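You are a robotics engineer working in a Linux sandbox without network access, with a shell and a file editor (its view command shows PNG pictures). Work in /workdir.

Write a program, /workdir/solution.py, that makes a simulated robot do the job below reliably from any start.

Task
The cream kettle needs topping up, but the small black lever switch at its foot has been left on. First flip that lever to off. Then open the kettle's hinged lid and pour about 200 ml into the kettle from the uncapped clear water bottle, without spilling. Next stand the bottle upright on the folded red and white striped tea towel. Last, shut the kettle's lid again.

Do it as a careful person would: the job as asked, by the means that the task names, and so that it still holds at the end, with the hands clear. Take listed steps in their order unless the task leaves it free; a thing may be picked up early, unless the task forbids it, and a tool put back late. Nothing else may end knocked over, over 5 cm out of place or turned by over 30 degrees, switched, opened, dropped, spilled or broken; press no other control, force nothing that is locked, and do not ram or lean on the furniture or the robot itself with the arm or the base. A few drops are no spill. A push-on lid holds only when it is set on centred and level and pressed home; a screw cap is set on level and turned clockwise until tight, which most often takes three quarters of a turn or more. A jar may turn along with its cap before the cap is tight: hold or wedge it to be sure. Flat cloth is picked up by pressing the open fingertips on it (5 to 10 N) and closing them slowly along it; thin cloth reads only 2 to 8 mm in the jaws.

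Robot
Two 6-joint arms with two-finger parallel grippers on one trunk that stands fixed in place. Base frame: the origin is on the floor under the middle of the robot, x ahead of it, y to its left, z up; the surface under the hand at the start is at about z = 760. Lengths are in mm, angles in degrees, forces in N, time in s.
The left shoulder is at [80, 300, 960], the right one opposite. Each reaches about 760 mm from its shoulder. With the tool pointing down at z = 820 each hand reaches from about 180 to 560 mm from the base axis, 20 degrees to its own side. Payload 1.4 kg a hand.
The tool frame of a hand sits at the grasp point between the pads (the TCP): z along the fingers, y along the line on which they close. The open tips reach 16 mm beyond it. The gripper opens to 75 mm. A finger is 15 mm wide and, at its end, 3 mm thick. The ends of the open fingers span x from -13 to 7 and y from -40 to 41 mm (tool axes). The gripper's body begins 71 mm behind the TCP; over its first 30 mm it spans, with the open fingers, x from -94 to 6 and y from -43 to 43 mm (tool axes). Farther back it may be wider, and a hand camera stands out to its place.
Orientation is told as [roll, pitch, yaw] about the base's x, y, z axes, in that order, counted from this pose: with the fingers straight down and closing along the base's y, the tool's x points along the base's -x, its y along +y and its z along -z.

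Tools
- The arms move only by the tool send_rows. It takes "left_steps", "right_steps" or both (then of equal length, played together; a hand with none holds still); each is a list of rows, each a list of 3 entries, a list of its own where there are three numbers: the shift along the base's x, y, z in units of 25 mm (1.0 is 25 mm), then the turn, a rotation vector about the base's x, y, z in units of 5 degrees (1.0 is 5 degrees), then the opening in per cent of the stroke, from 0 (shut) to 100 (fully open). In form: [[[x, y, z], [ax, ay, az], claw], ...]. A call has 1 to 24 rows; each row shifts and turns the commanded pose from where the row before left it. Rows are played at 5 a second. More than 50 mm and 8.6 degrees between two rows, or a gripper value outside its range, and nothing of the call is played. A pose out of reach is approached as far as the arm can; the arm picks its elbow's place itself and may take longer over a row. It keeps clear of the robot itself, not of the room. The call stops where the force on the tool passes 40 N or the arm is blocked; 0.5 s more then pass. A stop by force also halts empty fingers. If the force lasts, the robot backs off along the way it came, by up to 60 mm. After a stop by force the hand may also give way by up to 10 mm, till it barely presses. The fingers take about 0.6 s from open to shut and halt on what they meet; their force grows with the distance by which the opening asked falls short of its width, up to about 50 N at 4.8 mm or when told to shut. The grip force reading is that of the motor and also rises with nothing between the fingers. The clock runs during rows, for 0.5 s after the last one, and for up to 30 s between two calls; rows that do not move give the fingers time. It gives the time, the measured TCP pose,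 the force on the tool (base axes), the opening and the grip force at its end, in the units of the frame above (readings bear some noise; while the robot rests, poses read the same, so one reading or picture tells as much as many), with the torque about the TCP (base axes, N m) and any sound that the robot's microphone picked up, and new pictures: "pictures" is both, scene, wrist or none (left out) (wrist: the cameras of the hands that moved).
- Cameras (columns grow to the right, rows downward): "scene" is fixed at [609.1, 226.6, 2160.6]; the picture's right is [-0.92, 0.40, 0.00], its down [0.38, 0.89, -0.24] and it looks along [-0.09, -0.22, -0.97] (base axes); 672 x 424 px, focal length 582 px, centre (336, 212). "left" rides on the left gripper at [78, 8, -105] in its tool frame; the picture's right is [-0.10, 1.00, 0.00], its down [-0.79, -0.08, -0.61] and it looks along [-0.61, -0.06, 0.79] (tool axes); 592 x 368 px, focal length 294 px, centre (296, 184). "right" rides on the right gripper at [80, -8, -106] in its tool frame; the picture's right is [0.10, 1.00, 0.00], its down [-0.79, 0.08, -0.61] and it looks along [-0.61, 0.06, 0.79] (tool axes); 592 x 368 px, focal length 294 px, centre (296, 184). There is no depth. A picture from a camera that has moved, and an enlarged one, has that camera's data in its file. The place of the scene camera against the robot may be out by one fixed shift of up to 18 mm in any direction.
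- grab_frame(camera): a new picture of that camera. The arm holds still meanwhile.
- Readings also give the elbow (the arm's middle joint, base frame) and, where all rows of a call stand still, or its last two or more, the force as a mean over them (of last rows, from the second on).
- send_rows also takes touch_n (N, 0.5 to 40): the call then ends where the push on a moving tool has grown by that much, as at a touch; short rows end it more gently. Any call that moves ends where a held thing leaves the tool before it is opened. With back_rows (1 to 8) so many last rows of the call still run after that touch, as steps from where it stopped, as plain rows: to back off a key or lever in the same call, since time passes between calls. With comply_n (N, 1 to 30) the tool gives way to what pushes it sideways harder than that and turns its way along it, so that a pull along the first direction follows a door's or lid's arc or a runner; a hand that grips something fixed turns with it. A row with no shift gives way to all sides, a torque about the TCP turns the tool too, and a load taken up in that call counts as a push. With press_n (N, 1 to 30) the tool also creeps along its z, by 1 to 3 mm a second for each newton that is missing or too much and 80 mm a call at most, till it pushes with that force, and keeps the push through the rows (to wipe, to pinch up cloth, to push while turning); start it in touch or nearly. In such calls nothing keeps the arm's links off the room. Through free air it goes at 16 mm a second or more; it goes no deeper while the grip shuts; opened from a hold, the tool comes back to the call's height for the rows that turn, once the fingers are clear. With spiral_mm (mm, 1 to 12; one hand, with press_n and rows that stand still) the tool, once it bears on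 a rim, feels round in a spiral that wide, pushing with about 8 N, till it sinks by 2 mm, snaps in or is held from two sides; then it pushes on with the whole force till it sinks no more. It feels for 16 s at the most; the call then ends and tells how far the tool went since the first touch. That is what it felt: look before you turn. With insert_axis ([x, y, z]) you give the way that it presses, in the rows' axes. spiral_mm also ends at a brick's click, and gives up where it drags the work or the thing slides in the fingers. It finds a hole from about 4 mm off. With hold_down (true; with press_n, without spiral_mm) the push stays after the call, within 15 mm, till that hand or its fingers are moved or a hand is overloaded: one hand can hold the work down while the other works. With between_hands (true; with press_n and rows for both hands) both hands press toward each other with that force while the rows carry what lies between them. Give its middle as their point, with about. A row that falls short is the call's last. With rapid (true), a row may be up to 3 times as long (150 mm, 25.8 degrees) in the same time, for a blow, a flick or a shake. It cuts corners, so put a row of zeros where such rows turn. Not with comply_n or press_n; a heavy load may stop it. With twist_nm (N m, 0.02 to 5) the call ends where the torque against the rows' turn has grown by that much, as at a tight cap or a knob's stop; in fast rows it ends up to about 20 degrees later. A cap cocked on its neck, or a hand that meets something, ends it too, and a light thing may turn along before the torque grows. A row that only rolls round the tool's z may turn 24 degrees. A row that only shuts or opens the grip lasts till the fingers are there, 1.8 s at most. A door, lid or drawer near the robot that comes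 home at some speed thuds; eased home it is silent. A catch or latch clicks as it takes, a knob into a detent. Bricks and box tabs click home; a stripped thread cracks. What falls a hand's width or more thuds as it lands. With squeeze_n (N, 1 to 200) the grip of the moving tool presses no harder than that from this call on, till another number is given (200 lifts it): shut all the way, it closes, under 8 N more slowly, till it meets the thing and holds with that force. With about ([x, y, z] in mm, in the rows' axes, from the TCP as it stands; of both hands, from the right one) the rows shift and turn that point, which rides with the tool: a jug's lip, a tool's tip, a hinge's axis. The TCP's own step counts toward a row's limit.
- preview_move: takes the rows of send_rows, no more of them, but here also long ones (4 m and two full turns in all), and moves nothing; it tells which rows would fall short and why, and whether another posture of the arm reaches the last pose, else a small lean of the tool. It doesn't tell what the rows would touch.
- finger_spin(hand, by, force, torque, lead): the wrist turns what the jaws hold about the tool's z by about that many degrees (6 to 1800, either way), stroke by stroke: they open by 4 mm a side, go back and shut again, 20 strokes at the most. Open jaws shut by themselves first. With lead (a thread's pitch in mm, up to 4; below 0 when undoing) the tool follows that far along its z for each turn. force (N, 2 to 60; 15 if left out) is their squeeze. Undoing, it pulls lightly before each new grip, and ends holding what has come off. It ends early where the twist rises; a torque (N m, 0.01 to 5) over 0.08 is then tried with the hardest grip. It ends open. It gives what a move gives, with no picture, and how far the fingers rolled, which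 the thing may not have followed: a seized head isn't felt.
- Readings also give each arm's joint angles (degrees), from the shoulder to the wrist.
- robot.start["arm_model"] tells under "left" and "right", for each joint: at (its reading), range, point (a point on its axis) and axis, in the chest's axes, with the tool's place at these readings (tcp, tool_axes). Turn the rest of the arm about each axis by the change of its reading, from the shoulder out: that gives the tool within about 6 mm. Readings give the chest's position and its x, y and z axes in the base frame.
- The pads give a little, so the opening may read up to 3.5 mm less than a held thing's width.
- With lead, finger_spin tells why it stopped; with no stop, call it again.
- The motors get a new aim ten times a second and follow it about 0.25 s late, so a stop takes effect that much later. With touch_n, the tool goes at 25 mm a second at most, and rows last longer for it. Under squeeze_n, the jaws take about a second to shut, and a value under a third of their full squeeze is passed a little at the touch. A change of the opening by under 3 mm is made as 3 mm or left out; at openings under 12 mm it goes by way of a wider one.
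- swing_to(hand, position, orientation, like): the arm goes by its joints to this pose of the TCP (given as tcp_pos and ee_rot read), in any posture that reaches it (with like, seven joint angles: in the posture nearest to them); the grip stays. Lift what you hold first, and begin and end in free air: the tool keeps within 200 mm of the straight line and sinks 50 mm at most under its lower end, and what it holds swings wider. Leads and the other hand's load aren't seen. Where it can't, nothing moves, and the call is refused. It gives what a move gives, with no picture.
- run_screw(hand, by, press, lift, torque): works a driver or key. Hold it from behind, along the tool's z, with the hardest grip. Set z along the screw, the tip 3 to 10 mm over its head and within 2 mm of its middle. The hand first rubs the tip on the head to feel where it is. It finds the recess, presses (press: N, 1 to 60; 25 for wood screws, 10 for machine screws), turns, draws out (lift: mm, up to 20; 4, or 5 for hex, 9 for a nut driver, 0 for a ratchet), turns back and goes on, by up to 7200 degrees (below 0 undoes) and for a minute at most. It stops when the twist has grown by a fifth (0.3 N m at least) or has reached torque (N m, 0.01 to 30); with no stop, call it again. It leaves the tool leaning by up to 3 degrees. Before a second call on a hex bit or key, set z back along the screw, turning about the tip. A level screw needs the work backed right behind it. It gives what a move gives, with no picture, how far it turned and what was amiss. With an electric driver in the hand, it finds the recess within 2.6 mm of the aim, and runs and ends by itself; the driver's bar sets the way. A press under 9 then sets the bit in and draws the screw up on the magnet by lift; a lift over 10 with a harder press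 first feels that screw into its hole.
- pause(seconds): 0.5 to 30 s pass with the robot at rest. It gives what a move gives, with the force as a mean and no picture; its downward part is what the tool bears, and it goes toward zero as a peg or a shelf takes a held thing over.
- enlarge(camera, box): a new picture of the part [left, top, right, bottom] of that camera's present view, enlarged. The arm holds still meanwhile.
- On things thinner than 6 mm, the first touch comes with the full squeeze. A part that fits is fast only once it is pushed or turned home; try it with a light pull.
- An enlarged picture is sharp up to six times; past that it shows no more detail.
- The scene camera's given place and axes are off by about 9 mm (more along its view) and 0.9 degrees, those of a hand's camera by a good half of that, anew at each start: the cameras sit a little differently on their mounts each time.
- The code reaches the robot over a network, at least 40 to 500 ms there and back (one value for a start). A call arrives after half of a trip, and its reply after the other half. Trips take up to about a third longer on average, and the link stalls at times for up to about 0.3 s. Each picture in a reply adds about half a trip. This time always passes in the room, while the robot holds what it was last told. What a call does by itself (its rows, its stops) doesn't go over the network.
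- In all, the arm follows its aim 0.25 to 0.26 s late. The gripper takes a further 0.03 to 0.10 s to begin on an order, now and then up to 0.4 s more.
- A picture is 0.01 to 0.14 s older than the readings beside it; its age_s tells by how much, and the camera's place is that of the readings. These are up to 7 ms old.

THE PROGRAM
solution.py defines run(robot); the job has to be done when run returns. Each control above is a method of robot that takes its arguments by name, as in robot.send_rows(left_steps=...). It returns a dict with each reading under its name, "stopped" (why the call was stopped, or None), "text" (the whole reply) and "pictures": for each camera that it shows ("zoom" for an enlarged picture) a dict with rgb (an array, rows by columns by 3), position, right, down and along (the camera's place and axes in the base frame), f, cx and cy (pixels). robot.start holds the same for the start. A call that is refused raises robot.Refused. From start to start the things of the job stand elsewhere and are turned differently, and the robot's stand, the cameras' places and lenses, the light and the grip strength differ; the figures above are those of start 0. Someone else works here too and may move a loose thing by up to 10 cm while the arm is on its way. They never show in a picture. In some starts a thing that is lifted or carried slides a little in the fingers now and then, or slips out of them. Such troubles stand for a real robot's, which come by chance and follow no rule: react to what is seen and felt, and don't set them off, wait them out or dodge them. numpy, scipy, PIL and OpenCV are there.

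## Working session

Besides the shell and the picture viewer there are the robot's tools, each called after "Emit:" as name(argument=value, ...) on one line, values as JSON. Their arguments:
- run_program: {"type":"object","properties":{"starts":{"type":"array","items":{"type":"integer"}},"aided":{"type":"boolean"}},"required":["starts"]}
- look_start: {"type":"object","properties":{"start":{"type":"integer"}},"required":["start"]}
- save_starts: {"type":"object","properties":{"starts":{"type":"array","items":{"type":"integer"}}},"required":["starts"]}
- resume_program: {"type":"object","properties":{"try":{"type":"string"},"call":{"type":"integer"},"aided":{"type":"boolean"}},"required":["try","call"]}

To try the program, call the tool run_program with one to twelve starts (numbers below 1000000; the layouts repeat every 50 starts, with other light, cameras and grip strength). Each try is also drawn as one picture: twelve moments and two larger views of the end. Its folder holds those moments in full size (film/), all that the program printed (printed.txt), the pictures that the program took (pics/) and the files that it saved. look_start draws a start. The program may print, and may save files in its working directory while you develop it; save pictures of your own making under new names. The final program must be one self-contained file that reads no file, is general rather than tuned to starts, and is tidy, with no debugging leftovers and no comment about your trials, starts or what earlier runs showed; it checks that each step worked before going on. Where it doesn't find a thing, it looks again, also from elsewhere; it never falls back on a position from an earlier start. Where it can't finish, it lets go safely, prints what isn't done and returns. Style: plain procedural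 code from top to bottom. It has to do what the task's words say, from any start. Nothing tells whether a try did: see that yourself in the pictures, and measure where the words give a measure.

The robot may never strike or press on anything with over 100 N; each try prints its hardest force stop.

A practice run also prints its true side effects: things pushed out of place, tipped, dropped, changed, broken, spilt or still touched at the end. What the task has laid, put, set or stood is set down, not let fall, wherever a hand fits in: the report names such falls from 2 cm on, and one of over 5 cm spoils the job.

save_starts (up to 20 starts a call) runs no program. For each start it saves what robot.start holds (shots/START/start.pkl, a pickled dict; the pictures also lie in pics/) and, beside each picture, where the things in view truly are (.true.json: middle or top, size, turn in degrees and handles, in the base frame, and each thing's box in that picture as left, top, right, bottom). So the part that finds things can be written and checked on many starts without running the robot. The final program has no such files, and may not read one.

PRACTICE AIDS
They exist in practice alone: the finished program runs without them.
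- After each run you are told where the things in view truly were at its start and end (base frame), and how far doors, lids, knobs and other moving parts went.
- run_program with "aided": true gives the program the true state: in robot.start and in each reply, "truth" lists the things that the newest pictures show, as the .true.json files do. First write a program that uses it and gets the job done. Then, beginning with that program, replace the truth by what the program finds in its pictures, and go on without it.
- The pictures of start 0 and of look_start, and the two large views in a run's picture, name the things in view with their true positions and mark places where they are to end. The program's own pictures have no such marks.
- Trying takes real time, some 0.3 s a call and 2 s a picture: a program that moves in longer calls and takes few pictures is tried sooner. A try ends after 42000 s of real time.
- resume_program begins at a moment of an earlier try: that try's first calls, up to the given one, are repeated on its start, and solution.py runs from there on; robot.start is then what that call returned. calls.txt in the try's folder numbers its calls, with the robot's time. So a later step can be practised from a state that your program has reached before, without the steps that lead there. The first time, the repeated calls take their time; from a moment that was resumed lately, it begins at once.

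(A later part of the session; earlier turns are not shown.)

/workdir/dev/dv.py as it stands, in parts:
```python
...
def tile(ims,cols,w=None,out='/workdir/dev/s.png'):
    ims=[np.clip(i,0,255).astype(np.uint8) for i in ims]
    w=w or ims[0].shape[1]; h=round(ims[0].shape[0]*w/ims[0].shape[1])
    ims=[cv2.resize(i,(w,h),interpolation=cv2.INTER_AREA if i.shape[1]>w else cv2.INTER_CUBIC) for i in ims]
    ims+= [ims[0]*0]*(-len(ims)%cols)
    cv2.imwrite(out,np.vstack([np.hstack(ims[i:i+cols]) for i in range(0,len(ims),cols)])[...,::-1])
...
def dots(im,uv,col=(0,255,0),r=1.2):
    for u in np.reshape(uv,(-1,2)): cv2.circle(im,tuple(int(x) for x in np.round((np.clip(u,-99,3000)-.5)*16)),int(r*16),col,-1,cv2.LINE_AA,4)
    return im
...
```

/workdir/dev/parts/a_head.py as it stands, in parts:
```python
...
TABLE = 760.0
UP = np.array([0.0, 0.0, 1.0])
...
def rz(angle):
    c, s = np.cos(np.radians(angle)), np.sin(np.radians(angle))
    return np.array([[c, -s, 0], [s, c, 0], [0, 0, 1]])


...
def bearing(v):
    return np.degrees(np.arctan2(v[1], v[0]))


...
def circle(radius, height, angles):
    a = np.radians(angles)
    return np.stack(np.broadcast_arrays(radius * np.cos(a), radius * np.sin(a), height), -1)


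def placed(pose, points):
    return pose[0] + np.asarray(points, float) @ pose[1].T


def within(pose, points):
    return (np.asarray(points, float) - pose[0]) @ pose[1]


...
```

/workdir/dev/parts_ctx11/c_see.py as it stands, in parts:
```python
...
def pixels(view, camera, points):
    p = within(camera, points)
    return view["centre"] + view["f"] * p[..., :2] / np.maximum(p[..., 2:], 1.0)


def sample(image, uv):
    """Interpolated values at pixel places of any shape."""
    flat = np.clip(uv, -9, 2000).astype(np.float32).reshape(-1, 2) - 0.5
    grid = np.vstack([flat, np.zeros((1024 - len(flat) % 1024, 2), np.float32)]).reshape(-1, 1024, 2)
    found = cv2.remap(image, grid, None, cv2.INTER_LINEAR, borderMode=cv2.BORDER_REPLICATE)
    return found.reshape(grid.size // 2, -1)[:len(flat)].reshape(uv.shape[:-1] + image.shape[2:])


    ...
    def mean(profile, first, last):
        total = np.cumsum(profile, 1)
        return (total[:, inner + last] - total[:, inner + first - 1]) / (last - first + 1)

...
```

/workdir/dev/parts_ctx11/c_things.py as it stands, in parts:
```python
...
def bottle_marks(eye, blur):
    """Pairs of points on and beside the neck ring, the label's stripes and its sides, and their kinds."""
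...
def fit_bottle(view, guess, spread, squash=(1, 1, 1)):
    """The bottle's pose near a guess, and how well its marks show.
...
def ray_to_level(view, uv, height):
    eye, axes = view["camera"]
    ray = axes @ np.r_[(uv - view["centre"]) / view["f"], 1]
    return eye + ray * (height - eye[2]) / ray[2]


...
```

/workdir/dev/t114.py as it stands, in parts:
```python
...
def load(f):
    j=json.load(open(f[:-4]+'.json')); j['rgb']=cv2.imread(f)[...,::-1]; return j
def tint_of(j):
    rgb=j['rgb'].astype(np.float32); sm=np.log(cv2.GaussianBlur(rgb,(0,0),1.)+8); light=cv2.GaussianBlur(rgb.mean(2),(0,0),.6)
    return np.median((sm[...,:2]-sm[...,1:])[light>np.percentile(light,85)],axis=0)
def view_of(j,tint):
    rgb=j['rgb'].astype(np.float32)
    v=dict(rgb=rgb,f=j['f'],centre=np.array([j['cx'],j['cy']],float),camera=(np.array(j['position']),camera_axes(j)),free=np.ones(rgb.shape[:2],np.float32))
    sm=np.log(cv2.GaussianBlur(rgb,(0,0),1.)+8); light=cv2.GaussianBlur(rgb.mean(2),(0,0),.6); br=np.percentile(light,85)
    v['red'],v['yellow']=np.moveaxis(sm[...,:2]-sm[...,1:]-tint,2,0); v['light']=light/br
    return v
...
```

```bash
cd /workdir/dev; export OMP_NUM_THREADS=1; cat > t117.py <<'E'
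from t114 import *
ims=[]
for run,n,foot in(('058_start21017','344_zoom',(284,148)),('053_start1016','066_zoom',(395,207)),('058_start21017','355_zoom',(284,148))):
    d=f'/workdir/runs/{run}/pics/'; hand=[f for f in sorted(glob.glob(d+'*t.png')) if f<d+n][-1].split('_')[-1][:-4]
    v=view_of(load(d+n+'.png'),tint_of(load(d+f'000_{hand}.png'))); foot=np.r_[foot,760.]
    p,sh=fit_bottle(v,(foot,rz(bearing(foot-v['camera'][0]))),[15,18,18,3,3,0]); p,sh=fit_bottle(v,p,[6,4,4,2,2,0]); print(sh)
    on,be,k=bottle_marks(within(p,v['camera'][0]),1.0)
    im=cv2.resize(v['rgb'].astype(np.uint8),None,fx=2,fy=2,interpolation=cv2.INTER_CUBIC)
    dots(im,2*pixels(v,v['camera'],placed(p,on)),(0,255,0),1); dots(im,2*pixels(v,v['camera'],placed(p,be)),(255,0,0),1)
    ims.append(im[:,392:792])
    a=bearing(within(p,v['camera'][0])); z=np.arange(50,76,2.)
    print(' blue along z',(-sample(v['yellow'],pixels(v,v['camera'],placed(p,circle(32,z,a))))/.6))
tile(ims,3)
E
python3 t117.py
```

```text
[0.93 0.02 0.2  0.6 ]
 blue along z [0.09 0.1  0.11 0.11 0.07 0.05 0.04 0.03 0.02 0.02 0.04 0.13 0.51]
[0.9  0.04 0.21 0.52]
 blue along z [ 0.    0.01  0.02  0.01 -0.01 -0.01  0.03  0.03  0.01  0.05  0.35  0.45  0.64]
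[0.65 0.27 0.43 0.66]
 blue along z [0.03 0.03 0.03 0.04 0.04 0.05 0.36 0.64 0.65 0.65 0.65 0.63 0.64]
```

View /workdir/dev/s.png

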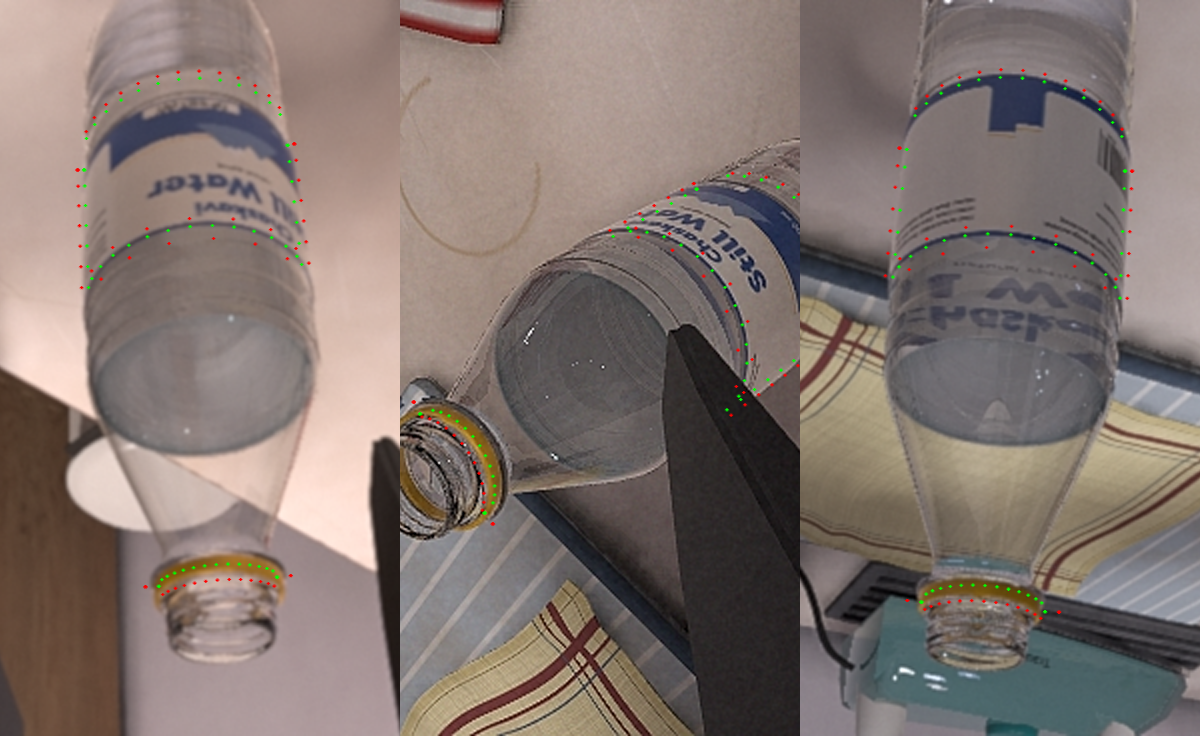

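```bash
cd /workdir/dev; export OMP_NUM_THREADS=1; cat > t118.py <<'E'
# variants of the bottle's marks on the saved true / false candidates
import dv
from t114 import *
D=[d for d in pickle.load(open('ev1.pkl','rb'))+pickle.load(open('ev2.pkl','rb'))]
def truth(s):
    T={}
    for f in glob.glob(f'/workdir/shots/{s}/pics/*.true.json'):
        J=json.load(open(f))
        for t in (J if isinstance(J,list) else J.get('things',J.get('truth'))): T[t['name']]=t
    return np.r_[T['water bottle']['centre'][:2],760.]
def case(name):
    f='/workdir/runs/'+name; d=f.rsplit('/',1)[0]+'/'
    hand=[g for g in sorted(glob.glob(d+'*t.png')) if g<=f][-1].split('_')[-1][:-4]
    return view_of(load(f),tint_of(load(d+f'000_{hand}.png'))),truth(int(name.split('/')[0].split('start')[1])%50)
def fit_true(v,foot):
    p,sh=dv.fit_bottle(v,(foot,rz(bearing(foot-v['camera'][0]))),[15,18,18,3,3,0]); return dv.fit_bottle(v,p,[10,4,6,2,2,0])
def fit_false(v):
    aim=ray_to_level(v,np.array(v['rgb'].shape[1::-1])/2,TABLE+130)
    return dv.fit_bottle(v,(aim-130*UP,rz(bearing(aim-v['camera'][0]))),[15,8,8,.5,.5,0])
if __name__=='__main__':
    acc={0:[],1:[]}
    for d in [d for d in D if d[1]=='true' and d[4][0][1]>.28 and d[4][0][2]>.38][:50]:
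        v,foot=case(d[0]); p,sh=fit_true(v,foot)
        if sh[1]<.25: continue
        a=bearing(within(p,v['camera'][0])); A,Z=np.meshgrid(np.array([0,30,50,60,70,80,90]),np.arange(204,190,-1.5))
        acc[int(d[2]>36)].append(sum(np.clip((sample(v['yellow'],pixels(v,v['camera'],placed(p,circle(15.7,Z,a+s*A))))-.25)/.5,0,1) for s in(1,-1))/2)
    for k in acc: print(k,len(acc[k])); print(np.c_[Z[:,0],np.mean(acc[k],0)])
E
python3 t118.py
```

```text
0 48
[[204.     0.     0.01   0.     0.01   0.01   0.01   0.02]
 [202.5    0.     0.     0.08   0.03   0.01   0.01   0.01]
 [201.     0.02   0.09   0.32   0.24   0.15   0.03   0.02]
 [199.5    0.95   0.9    0.88   0.56   0.42   0.25   0.09]
 [198.     1.     1.     0.92   0.6    0.48   0.36   0.29]
 [196.5    0.22   0.37   0.55   0.49   0.37   0.26   0.27]
 [195.     0.     0.     0.01   0.02   0.04   0.06   0.15]
 [193.5    0.     0.     0.     0.     0.     0.     0.01]
 [192.     0.     0.     0.     0.01   0.01   0.     0.  ]
 [190.5    0.     0.     0.     0.01   0.01   0.01   0.01]]
1 2
[[204.     0.     0.07   0.     0.23   0.25   0.25   0.25]
 [202.5    0.     0.     0.15   0.06   0.25   0.25   0.25]
 [201.     0.03   0.08   0.43   0.14   0.33   0.25   0.25]
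 [199.5    0.78   0.67   0.8    0.45   0.46   0.38   0.25]
 [198.     1.     1.     0.92   0.59   0.45   0.38   0.41]
 [196.5    0.57   0.67   0.72   0.54   0.38   0.27   0.31]
 [195.     0.     0.     0.06   0.15   0.15   0.14   0.2 ]
 [193.5    0.     0.     0.     0.     0.     0.     0.06]
 [192.     0.     0.     0.     0.     0.     0.     0.  ]
 [190.5    0.     0.     0.     0.     0.     0.     0.  ]]
```

```bash
cd /workdir/dev; grep -n "def " parts/c_things.py; sed -n '/^def bottle_marks/,/^def fit_towel/p' parts/c_things.py | head -150
```

```text
5:def bottle_marks(eye, blur):
12:    def add(kind, on, beside):
26:def bottle_evidence(view, places, turns, blur, play):
45:def fit_bottle(view, guess, spread, squash=(1, 1, 1)):
68:def ray_to_level(view, uv, height):
74:def level_at(job, place):
80:def spot_bottle(job, arm, view):
105:def spot_towel(job, arm, view):
def bottle_marks(eye, blur):
    """Pairs of points on and beside the neck ring, the label's stripes and its sides, and their kinds."""
    around = bearing(eye) + np.linspace(-1, 1, 13) * 62
    half = np.degrees(np.arccos(min(32 / length(eye[:2]), 1)))
    sides = bearing(eye) + np.array([-half, half])
    pairs = []

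    def add(kind, on, beside):
        pairs.append(np.c_[on.reshape(-1, 3), beside.reshape(-1, 3), np.full(on.size // 3, kind)])

    add(0, circle(16, RING, around), circle(16, RING + 2 + 2 * blur, around))
    add(0, circle(16.5 - blur, RING, np.repeat(sides, 3)), circle(17 + 2 * blur, RING, np.repeat(sides, 3)))
    add(1, circle(32, 61.6 + min(blur, 2.4), around), circle(32, 61.6 - 1.5 * blur, around))
    add(1, circle(32 - blur, 64, np.repeat(sides, 3)), circle(32 + blur, 64, np.repeat(sides, 3)))
    add(2, circle(32, 111, around), circle(32, np.resize([110 - 1.5 * blur, 114 + blur], 13), around))
    heights = np.linspace(70, 106, 6)[:, None]
    add(3, circle(32 - blur, heights, sides), circle(32 + blur, heights, sides))
    table = np.vstack(pairs)
    return table[:, :3], table[:, 3:6], table[:, 6]


def bottle_evidence(view, places, turns, blur, play):
    """How well each of the four kinds of marks shows, for many poses of the bottle; and how much is in sight.

    The label's thin upper stripe counts as met within play pixels. Blue beyond its lower edge counts against it.
    """
    on, beside, kinds = bottle_marks(within((places[0], turns[0]), view["camera"][0]), blur)
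    blue = np.clip(-view["yellow"] / 0.6, 0, 1).astype(np.float32)
    maps = np.dstack([np.clip((view["yellow"] - 0.25) / 0.5, 0, 1), blue, view["light"], view["free"],
                      cv2.dilate(blue, np.ones((2 * play + 1, 2 * play + 1)))])
    a, b = (sample(maps, pixels(view, view["camera"], places[:, None] + points @ turns.transpose(0, 2, 1)))
            for points in (on, beside))
    step = np.choose(kinds.astype(int), [a[..., 0] - b[..., 0],
                                         a[..., 1] - np.maximum(b[..., 1], 2.5 * b[..., 1] - 0.6),
                                         np.minimum(2 * (a[..., 4] - b[..., 1]), 0.6),
                                         np.minimum(4 * abs(a[..., 2] - b[..., 2]), 1)])
    free = a[..., 3] * b[..., 3]
    return [np.stack([x[:, kinds == kind].mean(1) for kind in range(4)], 1) for x in (step * free, free)]


def fit_bottle(view, guess, spread, squash=(1, 1, 1)):
    """The bottle's pose near a guess, and how well its marks show.

    spread is for shift and turn in the bottle's frame; squash is what a grip does to its sizes.
    """
    draw, spread, found = np.random.default_rng(0), np.array(spread), []
    pixel = length(guess[0] + 120 * UP - view["camera"][0]) / view["f"]
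    for width in (0.4, 1, 1):
        middle, scatter = np.zeros(6), width ** 2 * np.eye(6)
        for count, blur, play in ((3000, 5, 3), (1000, 4, 2), (600, 3, 1.3), (400, 2, 0.8), (300, 1.5, 0.4),
                                  (300, 1.5, 0), (200, 1.5, 0)):
            x = np.vstack([middle, draw.multivariate_normal(middle, scatter, count)])
            turns = guess[1] @ Rotation.from_rotvec(np.radians(x[:, 3:] * spread[3:])).as_matrix()
            places = placed(guess, x[:, :3] * spread[:3] + 90 * UP) - 90 * turns[:, :, 2]
            shown, free = bottle_evidence(view, places, turns * squash, np.clip(blur * pixel, 1, 3.5),
                                          round(play / pixel))
            cost = 0.01 * (x ** 2).sum(1) - shown @ [1, 1, 1, 0.25]
            best, *close = np.argsort(cost)[:24]
            middle, scatter = x[best], 1.4 * np.cov(x[close].T) + 0.1 * scatter
        found.append((cost[best], (places[best], turns[best]), shown[best] / np.maximum(free[best], 0.5)))
    return min(found, key=lambda entry: entry[0])[1:]


def ray_to_level(view, uv, height):
    eye, axes = view["camera"]
    ray = axes @ np.r_[(uv - view["centre"]) / view["f"], 1]
    return eye + ray * (height - eye[2]) / ray[2]


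def level_at(job, place):
    """The height of what a bottle stands on there."""
    on_towel = job["towel"] is not None and length(place[:2] - job["towel"][:2]) < 80
    return TABLE + TOWEL_TOP * on_towel


def spot_bottle(job, arm, view):
    """The foot of a standing bottle that shows its yellow neck ring and, enlarged, its label; or None.

    A ring alone leaves a hint.
    """
    gold = ((view["yellow"] > 0.33) & (view["red"] > -0.05) & (view["free"] > 0)).astype(np.uint8)
    likely = []
    for left, top, wide, high, _ in cv2.connectedComponentsWithStats(cv2.dilate(gold, np.ones((3, 3))))[2][1:]:
        middle = np.array([left + wide / 2, top + high / 2])
        level = level_at(job, ray_to_level(view, middle, TABLE + TOWEL_TOP + RING))
        neck = ray_to_level(view, middle, level + RING)
        size = max(wide, high) * within(view["camera"], neck)[2] / view["f"]
        if 15 < size < 55 and 60 < neck[0] < 850 and abs(neck[1]) < 750:
            guess = neck - RING * UP, rz(bearing(neck - view["camera"][0]))
            likely.append((*fit_bottle(view, guess, [20, 6, 3, 0.5, 0.5, 0]), level))
            job["hints"].append(neck[:2])
    for pose, shown, level in sorted(likely, key=lambda entry: -entry[1][:3].sum())[:2]:
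        if shown[0] > 0.1:
            close = look_closely(job, arm, pose[0] + 130 * UP, 100)
            pose, shown = fit_bottle(close, pose, [15, 4, 3, 0.5, 0.5, 0])
            if shown[0] > 0.35 and shown[1] + shown[2] > 0.3 and min(shown[2:]) > 0.15:
                return np.r_[pose[0][:2], level]
    return None


def spot_towel(job, arm, view):
    """The middle of the top of the red and white towel, or None. A part of it leaves a hint."""
    cell, corner = 3.0, np.array([60, -600])
    x, y = np.meshgrid(np.arange(230), np.arange(420))
    grid = np.dstack([corner + cell * np.dstack([x, y]), np.full(x.shape, TABLE + TOWEL_TOP / 2)])
    uv = pixels(view, view["camera"], grid)
    red = (sample(view["red"], uv) > 0.5) & (sample(view["yellow"], uv) < 0.2) & (sample(view["free"], uv) > 0.5)
    red = cv2.medianBlur(red.astype(np.uint8), 3)
    count, labels = cv2.connectedComponents(cv2.dilate(red, np.ones((13, 13))))
    for label in range(1, count):
        cells = np.argwhere((labels == label) & (red > 0))[:, ::-1].astype(np.float32)
        middle, sides, _ = cv2.minAreaRect(cells)
        if 90 < cell * max(sides) < 200 and 0.2 < len(cells) / (np.prod(sides) + 1) < 0.85:
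            place = corner + cell * np.array(middle)
            if cell * min(sides) > 118 and cell * max(sides) > 148:
                return np.r_[place, TABLE + TOWEL_TOP]
            job["hints"].append(place)
    return None
```

```bash
cd /workdir/dev; cat t118.py; echo ------; cat t116.py; echo ------; cat t117.py; echo -----; sed -n '/^def take_bottle/,/^def /p' parts/g_carry.py
```

```text
# variants of the bottle's marks on the saved true / false candidates
import dv
from t114 import *
D=[d for d in pickle.load(open('ev1.pkl','rb'))+pickle.load(open('ev2.pkl','rb'))]
def truth(s):
    T={}
    for f in glob.glob(f'/workdir/shots/{s}/pics/*.true.json'):
        J=json.load(open(f))
        for t in (J if isinstance(J,list) else J.get('things',J.get('truth'))): T[t['name']]=t
    return np.r_[T['water bottle']['centre'][:2],760.]
def case(name):
    f='/workdir/runs/'+name; d=f.rsplit('/',1)[0]+'/'
    hand=[g for g in sorted(glob.glob(d+'*t.png')) if g<=f][-1].split('_')[-1][:-4]
    return view_of(load(f),tint_of(load(d+f'000_{hand}.png'))),truth(int(name.split('/')[0].split('start')[1])%50)
def fit_true(v,foot):
    p,sh=dv.fit_bottle(v,(foot,rz(bearing(foot-v['camera'][0]))),[15,18,18,3,3,0]); return dv.fit_bottle(v,p,[10,4,6,2,2,0])
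def fit_false(v):
    aim=ray_to_level(v,np.array(v['rgb'].shape[1::-1])/2,TABLE+130)
    return dv.fit_bottle(v,(aim-130*UP,rz(bearing(aim-v['camera'][0]))),[15,8,8,.5,.5,0])
if __name__=='__main__':
    acc={0:[],1:[]}
    for d in [d for d in D if d[1]=='true' and d[4][0][1]>.28 and d[4][0][2]>.38][:50]:
        v,foot=case(d[0]); p,sh=fit_true(v,foot)
        if sh[1]<.25: continue
        a=bearing(within(p,v['camera'][0])); A,Z=np.meshgrid(np.array([0,30,50,60,70,80,90]),np.arange(204,190,-1.5))
        acc[int(d[2]>36)].append(sum(np.clip((sample(v['yellow'],pixels(v,v['camera'],placed(p,circle(15.7,Z,a+s*A))))-.25)/.5,0,1) for s in(1,-1))/2)
    for k in acc: print(k,len(acc[k])); print(np.c_[Z[:,0],np.mean(acc[k],0)])
------
import pickle,numpy as np
np.set_printoptions(precision=2,suppress=True,linewidth=200)
D=pickle.load(open('ev1.pkl','rb'))+pickle.load(open('ev2.pkl','rb'))
def spot(s): return s[0]>.35 and s[1]+s[2]>.3 and min(s[2:])>.15
def sight(s): return s[1]>.2 and s[2]>.15
for lab,test in(('true',spot),('false',spot),('side',sight)):
    E=[d for d in D if d[1]==lab]; print(lab,len(E),'now',sum(test(d[4][0]) for d in E),'max2',sum(test(d[4][[0,2]].max(0)) for d in E),'blur3',sum(test(d[4][2]) for d in E))
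    M=np.array([d[4][[0,2]].max(0) for d in E]); N=np.array([d[4][0] for d in E])
    for q in ((0,2,10,50) if lab!='false' else (50,90,100)): print('   ',q,np.percentile(N,q,axis=0),np.percentile(M,q,axis=0))
    for d in [d for d in E if test(d[4][[0,2]].max(0))==(lab=='false')][:12]: print('  ',d[0],round(d[2]),round(d[3],2),d[4][0],d[4][2])
------
from t114 import *
ims=[]
for run,n,foot in(('058_start21017','344_zoom',(284,148)),('053_start1016','066_zoom',(395,207)),('058_start21017','355_zoom',(284,148))):
    d=f'/workdir/runs/{run}/pics/'; hand=[f for f in sorted(glob.glob(d+'*t.png')) if f<d+n][-1].split('_')[-1][:-4]
    v=view_of(load(d+n+'.png'),tint_of(load(d+f'000_{hand}.png'))); foot=np.r_[foot,760.]
    p,sh=fit_bottle(v,(foot,rz(bearing(foot-v['camera'][0]))),[15,18,18,3,3,0]); p,sh=fit_bottle(v,p,[6,4,4,2,2,0]); print(sh)
    on,be,k=bottle_marks(within(p,v['camera'][0]),1.0)
    im=cv2.resize(v['rgb'].astype(np.uint8),None,fx=2,fy=2,interpolation=cv2.INTER_CUBIC)
    dots(im,2*pixels(v,v['camera'],placed(p,on)),(0,255,0),1); dots(im,2*pixels(v,v['camera'],placed(p,be)),(255,0,0),1)
    ims.append(im[:,392:792])
    a=bearing(within(p,v['camera'][0])); z=np.arange(50,76,2.)
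    print(' blue along z',(-sample(v['yellow'],pixels(v,v['camera'],placed(p,circle(32,z,a))))/.6))
tile(ims,3)
-----
def take_bottle(job, arm, hold):
    """Grip the bottle from the side and lift it; put it back if it slides. Returns whether it is in the hand."""
    heading = best_side(job, arm, hold, job["bottle"])[1]
    near = holding(standing(job["bottle"], heading, BOTTLE_NEAR, 15), hold)
    posture = solved(arm, [near])[0]
    lookouts = like_first(viewpoints(job, arm, job["bottle"] + 150 * UP, 220, 450, 1000), posture)
    feet = (spot_bottle(job, arm, view) for view in tour(job, arm, lookouts, 4))
    if length(next((foot for foot in feet if foot is not None), job["bottle"] + 99)[:2] - job["bottle"][:2]) > 25:
        return False
    travel(job, arm, posture)
    if all(sight_bottle(job, arm, doubt) and reach(job, arm, holding(standing(job["bottle"], heading, back), hold))
           for back, doubt in ((62, 12), (30, 5), (0, 4))):
        for force in BOTTLE_SQUEEZES:
            set_fingers(job, arm, 0, squeeze_n=force)
        if BOTTLE_GAPS[0] < arm["gap"] < BOTTLE_GAPS[1]:
            arm.update(hold=hold, grip=hold, load=(job.get("full", USUAL_MASS) - job["poured"]) / 1000, lost=False)
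            reach(job, arm, holding(standing(job["bottle"], heading, 0, 45), hold), 8, 4)
            if not arm["lost"]:
                check_hold(job, arm)
                if length(arm["hold"][0] - hold[0]) > 18:
                    set_down(job, arm, job["bottle"])
                return arm["hold"] is not None
    arm.update(hold=None, load=0.0)
    set_fingers(job, arm, STROKE, squeeze_n=200)
    glide(job, arm, near)
    return False


def weigh(job, arm):
```

```bash
cd /workdir/dev; cat t115.py; echo; cat t114.py; echo; cat parts/g_carry.py; cat parts/h_run.py
```

```text
# evidence at several blurs for every enlarged / side picture of the bottle
from t114 import *
import re
out=[]
for d in sorted(sum([glob.glob(f'/workdir/runs/{r}_*') for r in sys.argv[2:]],[])):
    s=int(d.split('start')[1])%50; T={}
    for f in glob.glob(f'/workdir/shots/{s}/pics/*.true.json'):
        J=json.load(open(f))
        for t in (J if isinstance(J,list) else J.get('things',J.get('truth'))): T[t['name']]=t
    if 'water bottle' not in T: continue
    foot=np.r_[T['water bottle']['centre'][:2],760.]
    fs=sorted(glob.glob(d+'/pics/*.png'))
    if len(fs)<40: continue
    tints={h:tint_of(load(f'{d}/pics/000_{h}.png')) for h in SIDES}; taken=False; seen=[]
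    for f in fs[3:]:
        kind=f.split('_')[-1][:-4]
        if kind!='zoom': hand=kind
        j=json.load(open(f[:-4]+'.json')); e=np.array(j['position']); dist=length((e-foot)[:2])
        side=kind!='zoom' and dist<260 and e[2]<880 and (unit(foot+100*UP-e)@j['along'])>.85
        if taken and not side: break
        if side:
            taken=True
            if dist<130: break
        elif kind!='zoom': continue
        j=load(f); v=view_of(j,tints[hand]); size=np.array(v['rgb'].shape[1::-1])
        aim=ray_to_level(v,size/2,TABLE+130)
        key=np.r_[e,aim]
        if not side and any(length(key-k)<12 for k in seen): continue
        seen.append(key)
        if side or length(pixels(v,v['camera'],foot+130*UP)-size/2)<.16*v['f']:
            p,sh=fit_bottle(v,(foot,rz(bearing(foot-e))),[15,18,18,3,3,0]); p,sh=fit_bottle(v,p,[6,4,4,2,2,0]); label='side' if side else 'true'
        else:
            if 'kettle' in T and length(pixels(v,v['camera'],T['kettle']['centre'])-size/2)<.45*v['f'] and length((aim-T['kettle']['centre'])[:2])>250: continue
            p,sh=fit_bottle(v,(aim-130*UP,rz(bearing(aim-e))),[15,8,8,.5,.5,0]); label='false'
            if length((p[0]-foot)[:2])<60: continue
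        pixel=length(p[0]+120*UP-e)/v['f']
        ev=[bottle_evidence(v,p[0][None],p[1][None],b,pl)[0][0] for b,pl in((np.clip(1.5*pixel,1,3.5),0),(2,round(.8/pixel)),(3,round(1.3/pixel)),(4,round(1.3/pixel)))]
        out.append((f[14:],label,-elevation(foot+90*UP-e),pixel,np.array(ev)))
pickle.dump(out,open(sys.argv[1],'wb')); print(len(out))

from dv import *
import json
np.set_printoptions(precision=2)
def load(f):
    j=json.load(open(f[:-4]+'.json')); j['rgb']=cv2.imread(f)[...,::-1]; return j
def tint_of(j):
    rgb=j['rgb'].astype(np.float32); sm=np.log(cv2.GaussianBlur(rgb,(0,0),1.)+8); light=cv2.GaussianBlur(rgb.mean(2),(0,0),.6)
    return np.median((sm[...,:2]-sm[...,1:])[light>np.percentile(light,85)],axis=0)
def view_of(j,tint):
    rgb=j['rgb'].astype(np.float32)
    v=dict(rgb=rgb,f=j['f'],centre=np.array([j['cx'],j['cy']],float),camera=(np.array(j['position']),camera_axes(j)),free=np.ones(rgb.shape[:2],np.float32))
    sm=np.log(cv2.GaussianBlur(rgb,(0,0),1.)+8); light=cv2.GaussianBlur(rgb.mean(2),(0,0),.6); br=np.percentile(light,85)
    v['red'],v['yellow']=np.moveaxis(sm[...,:2]-sm[...,1:]-tint,2,0); v['light']=light/br
    return v
if __name__=='__main__':
  d='/workdir/runs/058_start21017/pics/'; ims=[]
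  for hand,names in(('left',['343_left','344_zoom','349_left','373_zoom']),('right',['354_right','355_zoom'])):
    tint=tint_of(load(sorted(glob.glob(d+f'*_{hand}.png'))[0])); print(hand,'tint',tint)
    for n in names:
        v=view_of(load(d+n+'.png'),tint); foot=np.array([284,148,760.])
        p,sh=fit_bottle(v,(foot,rz(bearing(foot-v['camera'][0]))),[15,15,15,3,3,0]); p,sh=fit_bottle(v,p,[6,4,4,2,2,0])
        print(n,p[0],sh,'yellow range',v['yellow'].min(),v['yellow'].max())
        ims.append(np.dstack([v['yellow']*400,v['yellow']*400*(v['yellow']>.33),-v['yellow']*400]))
  tile(ims,3,444)



# ---------------------------------------------------------------- planning for the bottle

def grip_of(pitch, height):
    """The bottle's pose in the hand that takes it from the side."""
    axes = pointing(0, pitch)
    return inverted((height * UP + (13 - 0.45 * pitch) * axes[:, 2], axes))


def holding(bottle, hold):
    """The tool pose that gives the held bottle this pose."""
    return chained(bottle, inverted(hold))


def standing(foot, heading, back=0.0, up=0.0):
    return foot + circle(-back, up, heading), rz(heading)


def pouring(job, way, tilt):
    """The bottle's pose at a tilt, with its lip over the kettle from 45 degrees on."""
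    heading, spin, high = way
    lip = placed(job["kettle"], [4, 0, RIM]) + circle(-24 - 2.3 * max(45 - tilt, 0), high + 0.9 * (85 - tilt), heading)
    axes = rz(heading) @ ry(tilt)
    return lip - axes @ LIP, axes @ rz(spin)


def rate(job, arm, hold, bottles, gap, floor=-np.inf):
    """How easily the bottle is held at these poses, by the joints' leeway and the room; 0 will not do."""
    path = []
    for bottle in bottles:
        path.append(inverse(arm, holding(bottle, hold)))
        if leeway(path[-1]) < max(3, floor):
            return -1.0
    room = min(clearance(job, dict(arm, hold=hold), q, gap) for q in path)
    return min(min(map(leeway, path)), 1.5 * (room - 6), 20)


def worth(rating, cost):
    """A cost lowers a rating, but never rules out what will do."""
    return max(rating - cost, rating / 20)


def best_side(job, arm, hold, foot):
    """The rating and heading of the best way to reach a bottle that stands at foot."""
    offsets = (0, 0), (0, 45), (BOTTLE_NEAR, 15)
    ratings = [(rate(job, arm, hold, [standing(foot, heading, *offset) for offset in offsets], STROKE), heading)
               for heading in range(-180, 180, 3)]
    return max(ratings, key=lambda entry: entry[0] - abs(wrapped(entry[1] - bearing(foot - arm["root"]))) / 30
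               - 99 * (entry[0] <= 0))


def best_pour(job, arm, hold):
    """The rating of the best way to pour, and its heading, the bottle's spin and the lip's height."""
    best = -1.0, None
    spout = bearing(job["kettle"][1][:, 0])
    for high, spin, heading in itertools.product((35, 47, 60, 75), (90, 105, 75, 120, 60), range(70, 291, 11)):
        cost = (high - 35) / 5 + abs(spin - 90) / 10
        for way in ((spout + heading, spin, high), (spout + heading, -spin, high)):
            if 20 - cost > best[0]:
                bottles = [pouring(job, way, tilt) for tilt in (93, 0, 75, 60, 45, 22)]
                rating = rate(dict(job, lid=LID_OPEN), arm, hold, bottles, 64, best[0] + cost)
                if rating > 0:
                    best = max(best, (worth(rating, cost), way), key=lambda entry: entry[0])
    return best


def best_foot(job, arm, hold):
    """The place nearest the towel's middle where this arm can stand the bottle: its rating and itself."""
    for shift in (0, 15, -15, 30, -30, 40, 46, 52):
        foot = job["towel"] + circle(shift, 0, bearing(job["towel"] - arm["root"]))
        rating = best_side(job, arm, hold, foot)[0]
        if rating > 2:
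            break
    return rating / (1 + abs(shift) / 15), foot


def rated_grips(job):
    """The ways to take the bottle to the towel, the best first: ratings, costs, arms and grips."""
    found = []
    for (pitch, height, cost), arm in itertools.product(GRIPS, job["arms"].values()):
        hold = grip_of(pitch, height)
        rating = best_side(job, arm, hold, job["bottle"])[0]
        if rating > 0:
            found.append((min(rating, best_foot(job, arm, hold)[0]), cost, arm, hold))
    return sorted((entry for entry in found if entry[0] > 0), key=lambda entry: -worth(*entry[:2]))


def plan_bottle(job):
    """The arm that serves best to take, pour and set down; its pose before the pour; its grip and way to pour."""
    best = 0.0, None
    for rating, cost, arm, hold in rated_grips(job):
        if worth(rating, cost) > best[0]:
            ease, way = best_pour(job, arm, hold)
            if way is not None and worth(min(rating, ease + 5), cost) > best[0]:
                best = worth(min(rating, ease + 5), cost), (arm, holding(pouring(job, way, 0), hold), (hold, way))
    if best[1] is None:
        raise Unfinished("neither arm can take the bottle, pour from it and reach the towel")
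    return best[1]


# ---------------------------------------------------------------- handling the bottle

def bottle_now(arm):
    return chained(tool_now(arm), arm["hold"])


def carry(job, arm, goal):
    """Take the bottle upright to a pose, swinging it round the shoulder, if need be farther in or higher up."""
    def polar(pose):
        offset = pose[0] - arm["root"]
        return np.array([length(offset[:2]), bearing(offset), offset[2],
                         wrapped(bearing(pose[1][:, 0]) - bearing(offset))])

    start, end = polar(bottle_now(arm)), polar(goal)
    detours = [np.array([-inward, 0, upward, 0]) for inward in (0, 50, 100, 150, -50) for upward in (0, 60, 140)]
    for first, last in sorted(itertools.product(detours, repeat=2), key=lambda pair: length(pair).sum()):
        stops = start, start + first, end + last, end
        places = np.vstack([np.linspace(a, b, 2 + int(length((b - a) * [1, 7, 1, 2]) / 20))
                            for a, b in zip(stops, stops[1:]) if any(a != b)])
        path = [inverse(arm, holding((arm["root"] + circle(out, z, swing), rz(swing + turn)), arm["hold"]))
                for out, swing, z, turn in places]
        if min(map(leeway, path)) > 0:
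            least = min(20, *(clearance(job, arm, q, arm["gap"]) - 4 for q in (path[0], path[-1])))
            if all(clearance(job, arm, q, arm["gap"]) > least for q in path):
                follow(job, arm, path[1:], 20)
                return check_hold(job, arm)
    raise Unfinished("no clear way for the bottle")


def check_hold(job, arm):
    """Make sure that the bottle is still in the hand, and see where it sits there."""
    if arm["lost"]:
        foot = bottle_now(arm)[0]
        job["bottle"] = np.r_[foot[:2], level_at(job, foot)]
        arm.update(hold=None, load=0.0)
        set_fingers(job, arm, STROKE, squeeze_n=200)
        raise Slipped("the bottle slipped out of the hand")
    pose, shown = fit_bottle(look(job, arm), chained(tool_now(arm), arm["grip"]), [5, 2, 10, 0.7, 1.2, 0],
                             squash=(1, (arm["gap"] + 2) / 64, 1))
    if shown[1] > 0.2 and shown[2] > 0.22:
        arm["hold"] = chained(inverted(tool_now(arm)), pose)


def sight_bottle(job, arm, doubt):
    """Refresh the standing bottle's place from the hand before it. Returns whether it is where it was."""
    pose, shown = fit_bottle(look(job, arm), (job["bottle"], np.eye(3)), [doubt, doubt, min(doubt, 8), 0.5, 0.5, 0])
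    there = shown[1] > 0.2 and shown[2] > 0.15 and length((pose[0] - job["bottle"])[:2]) < 2 * doubt
    if there:
        job["bottle"] = pose[0]
    return there


def take_bottle(job, arm, hold):
    """Grip the bottle from the side and lift it; put it back if it slides. Returns whether it is in the hand."""
    heading = best_side(job, arm, hold, job["bottle"])[1]
    near = holding(standing(job["bottle"], heading, BOTTLE_NEAR, 15), hold)
    posture = solved(arm, [near])[0]
    lookouts = like_first(viewpoints(job, arm, job["bottle"] + 150 * UP, 220, 450, 1000), posture)
    feet = (spot_bottle(job, arm, view) for view in tour(job, arm, lookouts, 4))
    if length(next((foot for foot in feet if foot is not None), job["bottle"] + 99)[:2] - job["bottle"][:2]) > 25:
        return False
    travel(job, arm, posture)
    if all(sight_bottle(job, arm, doubt) and reach(job, arm, holding(standing(job["bottle"], heading, back), hold))
           for back, doubt in ((62, 12), (30, 5), (0, 4))):
        for force in BOTTLE_SQUEEZES:
            set_fingers(job, arm, 0, squeeze_n=force)
        if BOTTLE_GAPS[0] < arm["gap"] < BOTTLE_GAPS[1]:
            arm.update(hold=hold, grip=hold, load=(job.get("full", USUAL_MASS) - job["poured"]) / 1000, lost=False)
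            reach(job, arm, holding(standing(job["bottle"], heading, 0, 45), hold), 8, 4)
            if not arm["lost"]:
                check_hold(job, arm)
                if length(arm["hold"][0] - hold[0]) > 18:
                    set_down(job, arm, job["bottle"])
                return arm["hold"] is not None
    arm.update(hold=None, load=0.0)
    set_fingers(job, arm, STROKE, squeeze_n=200)
    glide(job, arm, near)
    return False


def weigh(job, arm):
    """The load in grams, from how far the soft arm hangs below its command when rocked out of its friction."""
    confirm_aim(job, arm)
    middle = inverse(arm["told"], arm["aim"])
    rock = np.array([0, 2.2, -2.0, 1.5, 0, 0])
    ends, hang = (0, *(1, -1) * 4, 0), []
    for start, end in zip(ends, ends[1:]):
        shares = [*np.linspace(start, end, 7)[1:], end, end]
        send(job, arm, [forward(arm["told"], middle + share * rock) for share in shares])
        hang.append(arm["aim"][0][2] - forward(arm["told"], arm["read"])[0][2])
    q = arm["read"]
    per_gram = (forward(arm, q + give_to_load(arm, q, 0.1))[0][2] - forward(arm, q)[0][2]) / 100
    return np.mean(hang[:-1]) / per_gram


def tip(job, arm, way, tilts, speed, load=None):
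    path = solved(arm, [holding(pouring(job, way, tilt), arm["hold"]) for tilt in tilts])
    return follow(job, arm, path, speed, load=load)


def pour_once(job, arm, way, water, amount):
    """Tilt the bottle as far as its shape asks for, and raise it again.

    All the flow falls within one call, so the network's delay adds nothing to it.
    """
    brink = np.interp(water, HELD_BACK, AT_TILT) - 3
    tilt = np.interp(water - amount - STILL_RUNNING, HELD_BACK, AT_TILT)
    tilts = np.r_[brink + (tilt - brink) * np.sin(np.radians(np.arange(6, 91, 6))), [tilt] * 7, tilt - 2, tilt - 6]
    if not tip(job, arm, way, np.arange(3, 56, 4), 20):
        reach(job, arm, holding(pouring(job, way, 55), arm["hold"]), tolerance=3)
        if not tip(job, arm, way, np.linspace(55, brink, 7)[1:], 15):
            tip(job, arm, way, tilts, None, arm["load"] - amount / 1000)
    tilt = np.degrees(np.arccos(bottle_now(arm)[1][2, 2]))
    tip(job, arm, way, np.linspace(tilt, 0, 20)[1:], 30)


def weigh_empty(job, arm, pose):
    """What the empty hand seems to weigh, as near above a pose as there is room."""
    postures = [inverse(arm, shifted(pose, up * UP)) for up in (0, 50, 100, 150)]
    next(tour(job, arm, [q for q in postures if leeway(q) > 6 and clearance(job, arm, q) > 45], 1), None)
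    return weigh(job, arm)


def pour(job, arm, way, tare):
    """Pour, weigh the bottle, and add what is missing."""
    for attempt in range(4):
        reach(job, arm, holding(pouring(job, way, 0), arm["hold"]), tolerance=3)
        mass = weigh(job, arm) - tare
        check_hold(job, arm)
        job["poured"] = job.setdefault("full", mass) - mass
        missing, water = WANTED - job["poured"], mass - BOTTLE_MASS
        if missing < 18 or water < 30 or attempt == 3:
            break
        arm["sag"] = arm["sag"] + give_to_load(arm, arm["read"], arm["load"] - mass / 1000)
        arm["load"] = mass / 1000
        fell_short = min(0.5 * missing - 11, 27) if attempt else 0
        pour_once(job, arm, way, water, missing + fell_short)
    if abs(missing) > 40:
        print("About %.0f ml went into the kettle instead of %.0f." % (job["poured"], WANTED))


def bring_to_kettle(job, arm, way):
    """Carry the bottle to the kettle and see with the other hand that the kettle is still there."""
    for _ in range(3):
        if way is None:
            break
        carry(job, arm, pouring(job, way, 0))
        middle = placed(job["kettle"], [0, 0, 110])
        pose = observe(job, middle, [middle], lambda job, _, view: spot_kettle(job, view, 0.3),
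                       lambda sight: abs(length(sight) - 420) / 10 + abs(elevation(sight) - 20) / 2, 300, 700)
        if pose is None or length(pose[0] - job["kettle"][0]) < 20:
            return way
        job["kettle"] = pose
        way = best_pour(job, arm, arm["hold"])[1]
    raise Unfinished("the kettle has been moved out of reach")


def fill_kettle(job):
    for _ in range(6):
        arm, (hold, way) = face_kettle(job, plan_bottle)
        tare = weigh_empty(job, arm, holding(pouring(job, way, 0), hold))
        with suppress(Slipped):
            if take_bottle(job, arm, hold):
                return pour(job, arm, bring_to_kettle(job, arm, way), tare)
        park(job, arm)
    raise Unfinished("the bottle could not be taken")


def set_down(job, arm, foot):
    """Lower the bottle until the place bears it, let go and draw back."""
    heading = best_side(job, arm, arm["hold"], foot)[1]
    carry(job, arm, standing(foot, heading, 0, 40))
    reach(job, arm, holding(standing(foot, heading, 0, 10), arm["hold"]), tolerance=2.5)
    glide(job, arm, holding(standing(foot, heading, 0, -3), arm["hold"]), 4, push=NO_PUSH)
    glide(job, arm, holding(standing(foot, heading, 0, -3), arm["hold"]), 6, push=NO_PUSH, load=0.0)
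    hold, job["bottle"] = arm["hold"], bottle_now(arm)[0]
    glide(job, arm, tool_now(arm), 6, push=NO_PUSH)
    arm["hold"] = None
    set_fingers(job, arm, STROKE, squeeze_n=200)
    for back, up in ((35, 3), (BOTTLE_NEAR, 15)):
        glide(job, arm, holding(standing(job["bottle"], heading, back, up), hold), 8)


def stand_bottle(job):
    """Set the bottle down on the towel, and take it again with the handier arm if it stands off the middle."""
    arm = next(arm for arm in job["arms"].values() if arm["hold"] is not None)
    hold = arm["grip"]
    find(job, "towel")
    for _ in range(6):
        with suppress(Slipped):
            if arm["hold"] is not None or take_bottle(job, arm, hold):
                set_down(job, arm, best_foot(job, arm, arm["hold"])[1])
        standing_there = sight_bottle(job, arm, 10)
        park(job, arm)
        if not standing_there:
            find(job, "bottle")
        find(job, "towel")
        off_middle = length((job["bottle"] - job["towel"])[:2])
        ways = rated_grips(job) if off_middle > 28 else []
        if not ways:
            break
        _, _, arm, hold = ways[0]
    if off_middle > 50:
        raise Unfinished("the bottle does not stand on the towel")


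# ---------------------------------------------------------------- the job

def new_job(robot):
    job = dict(robot=robot, arms={hand: new_arm(robot, hand) for hand in SIDES},
               kettle=None, bottle=None, towel=None, hints=[], lid=0.0, poured=0.0, clicked=False)
    job["extent"] = (np.vstack([STAND] + [arm["resting"][0] for arm in job["arms"].values()]) @ COMPASS.T).max(0)
    for arm in job["arms"].values():
        new_view(arm, robot.start["pictures"][arm["hand"]])
    return job


def let_go(job):
    """Stand the bottle down if it is held, open the fingers and draw the hands back."""
    for arm in job["arms"].values():
        try:
            if arm["hold"] is not None:
                set_down(job, arm, job["bottle"])
            glide(job, arm, tool_now(arm), push=NO_PUSH)
            if arm["opening"] == 0:
                set_fingers(job, arm, min(arm["gap"] + 20, STROKE), squeeze_n=200)
                glide(job, arm, backed(tool_now(arm), 55))
            park(job, arm)
        except (Unfinished, job["robot"].Refused) as trouble:
            print("The %s hand is not clear: %s." % (arm["hand"], trouble))


def run(robot):
    job = new_job(robot)
    steps = [("find the kettle, the bottle and the towel", survey), ("flip the lever off", switch_off),
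             ("open the lid", open_lid), ("pour the water", fill_kettle),
             ("stand the bottle on the towel", stand_bottle), ("shut the lid", shut_lid)]
    for index, (_, step) in enumerate(steps):
        try:
            step(job)
        except (Unfinished, robot.Refused) as trouble:
            print("Stopped: %s. Not done: %s." % (trouble, "; ".join(name for name, _ in steps[index:])))
            let_go(job)
            return
    print("Done; about %.0f ml were poured." % job["poured"])
```

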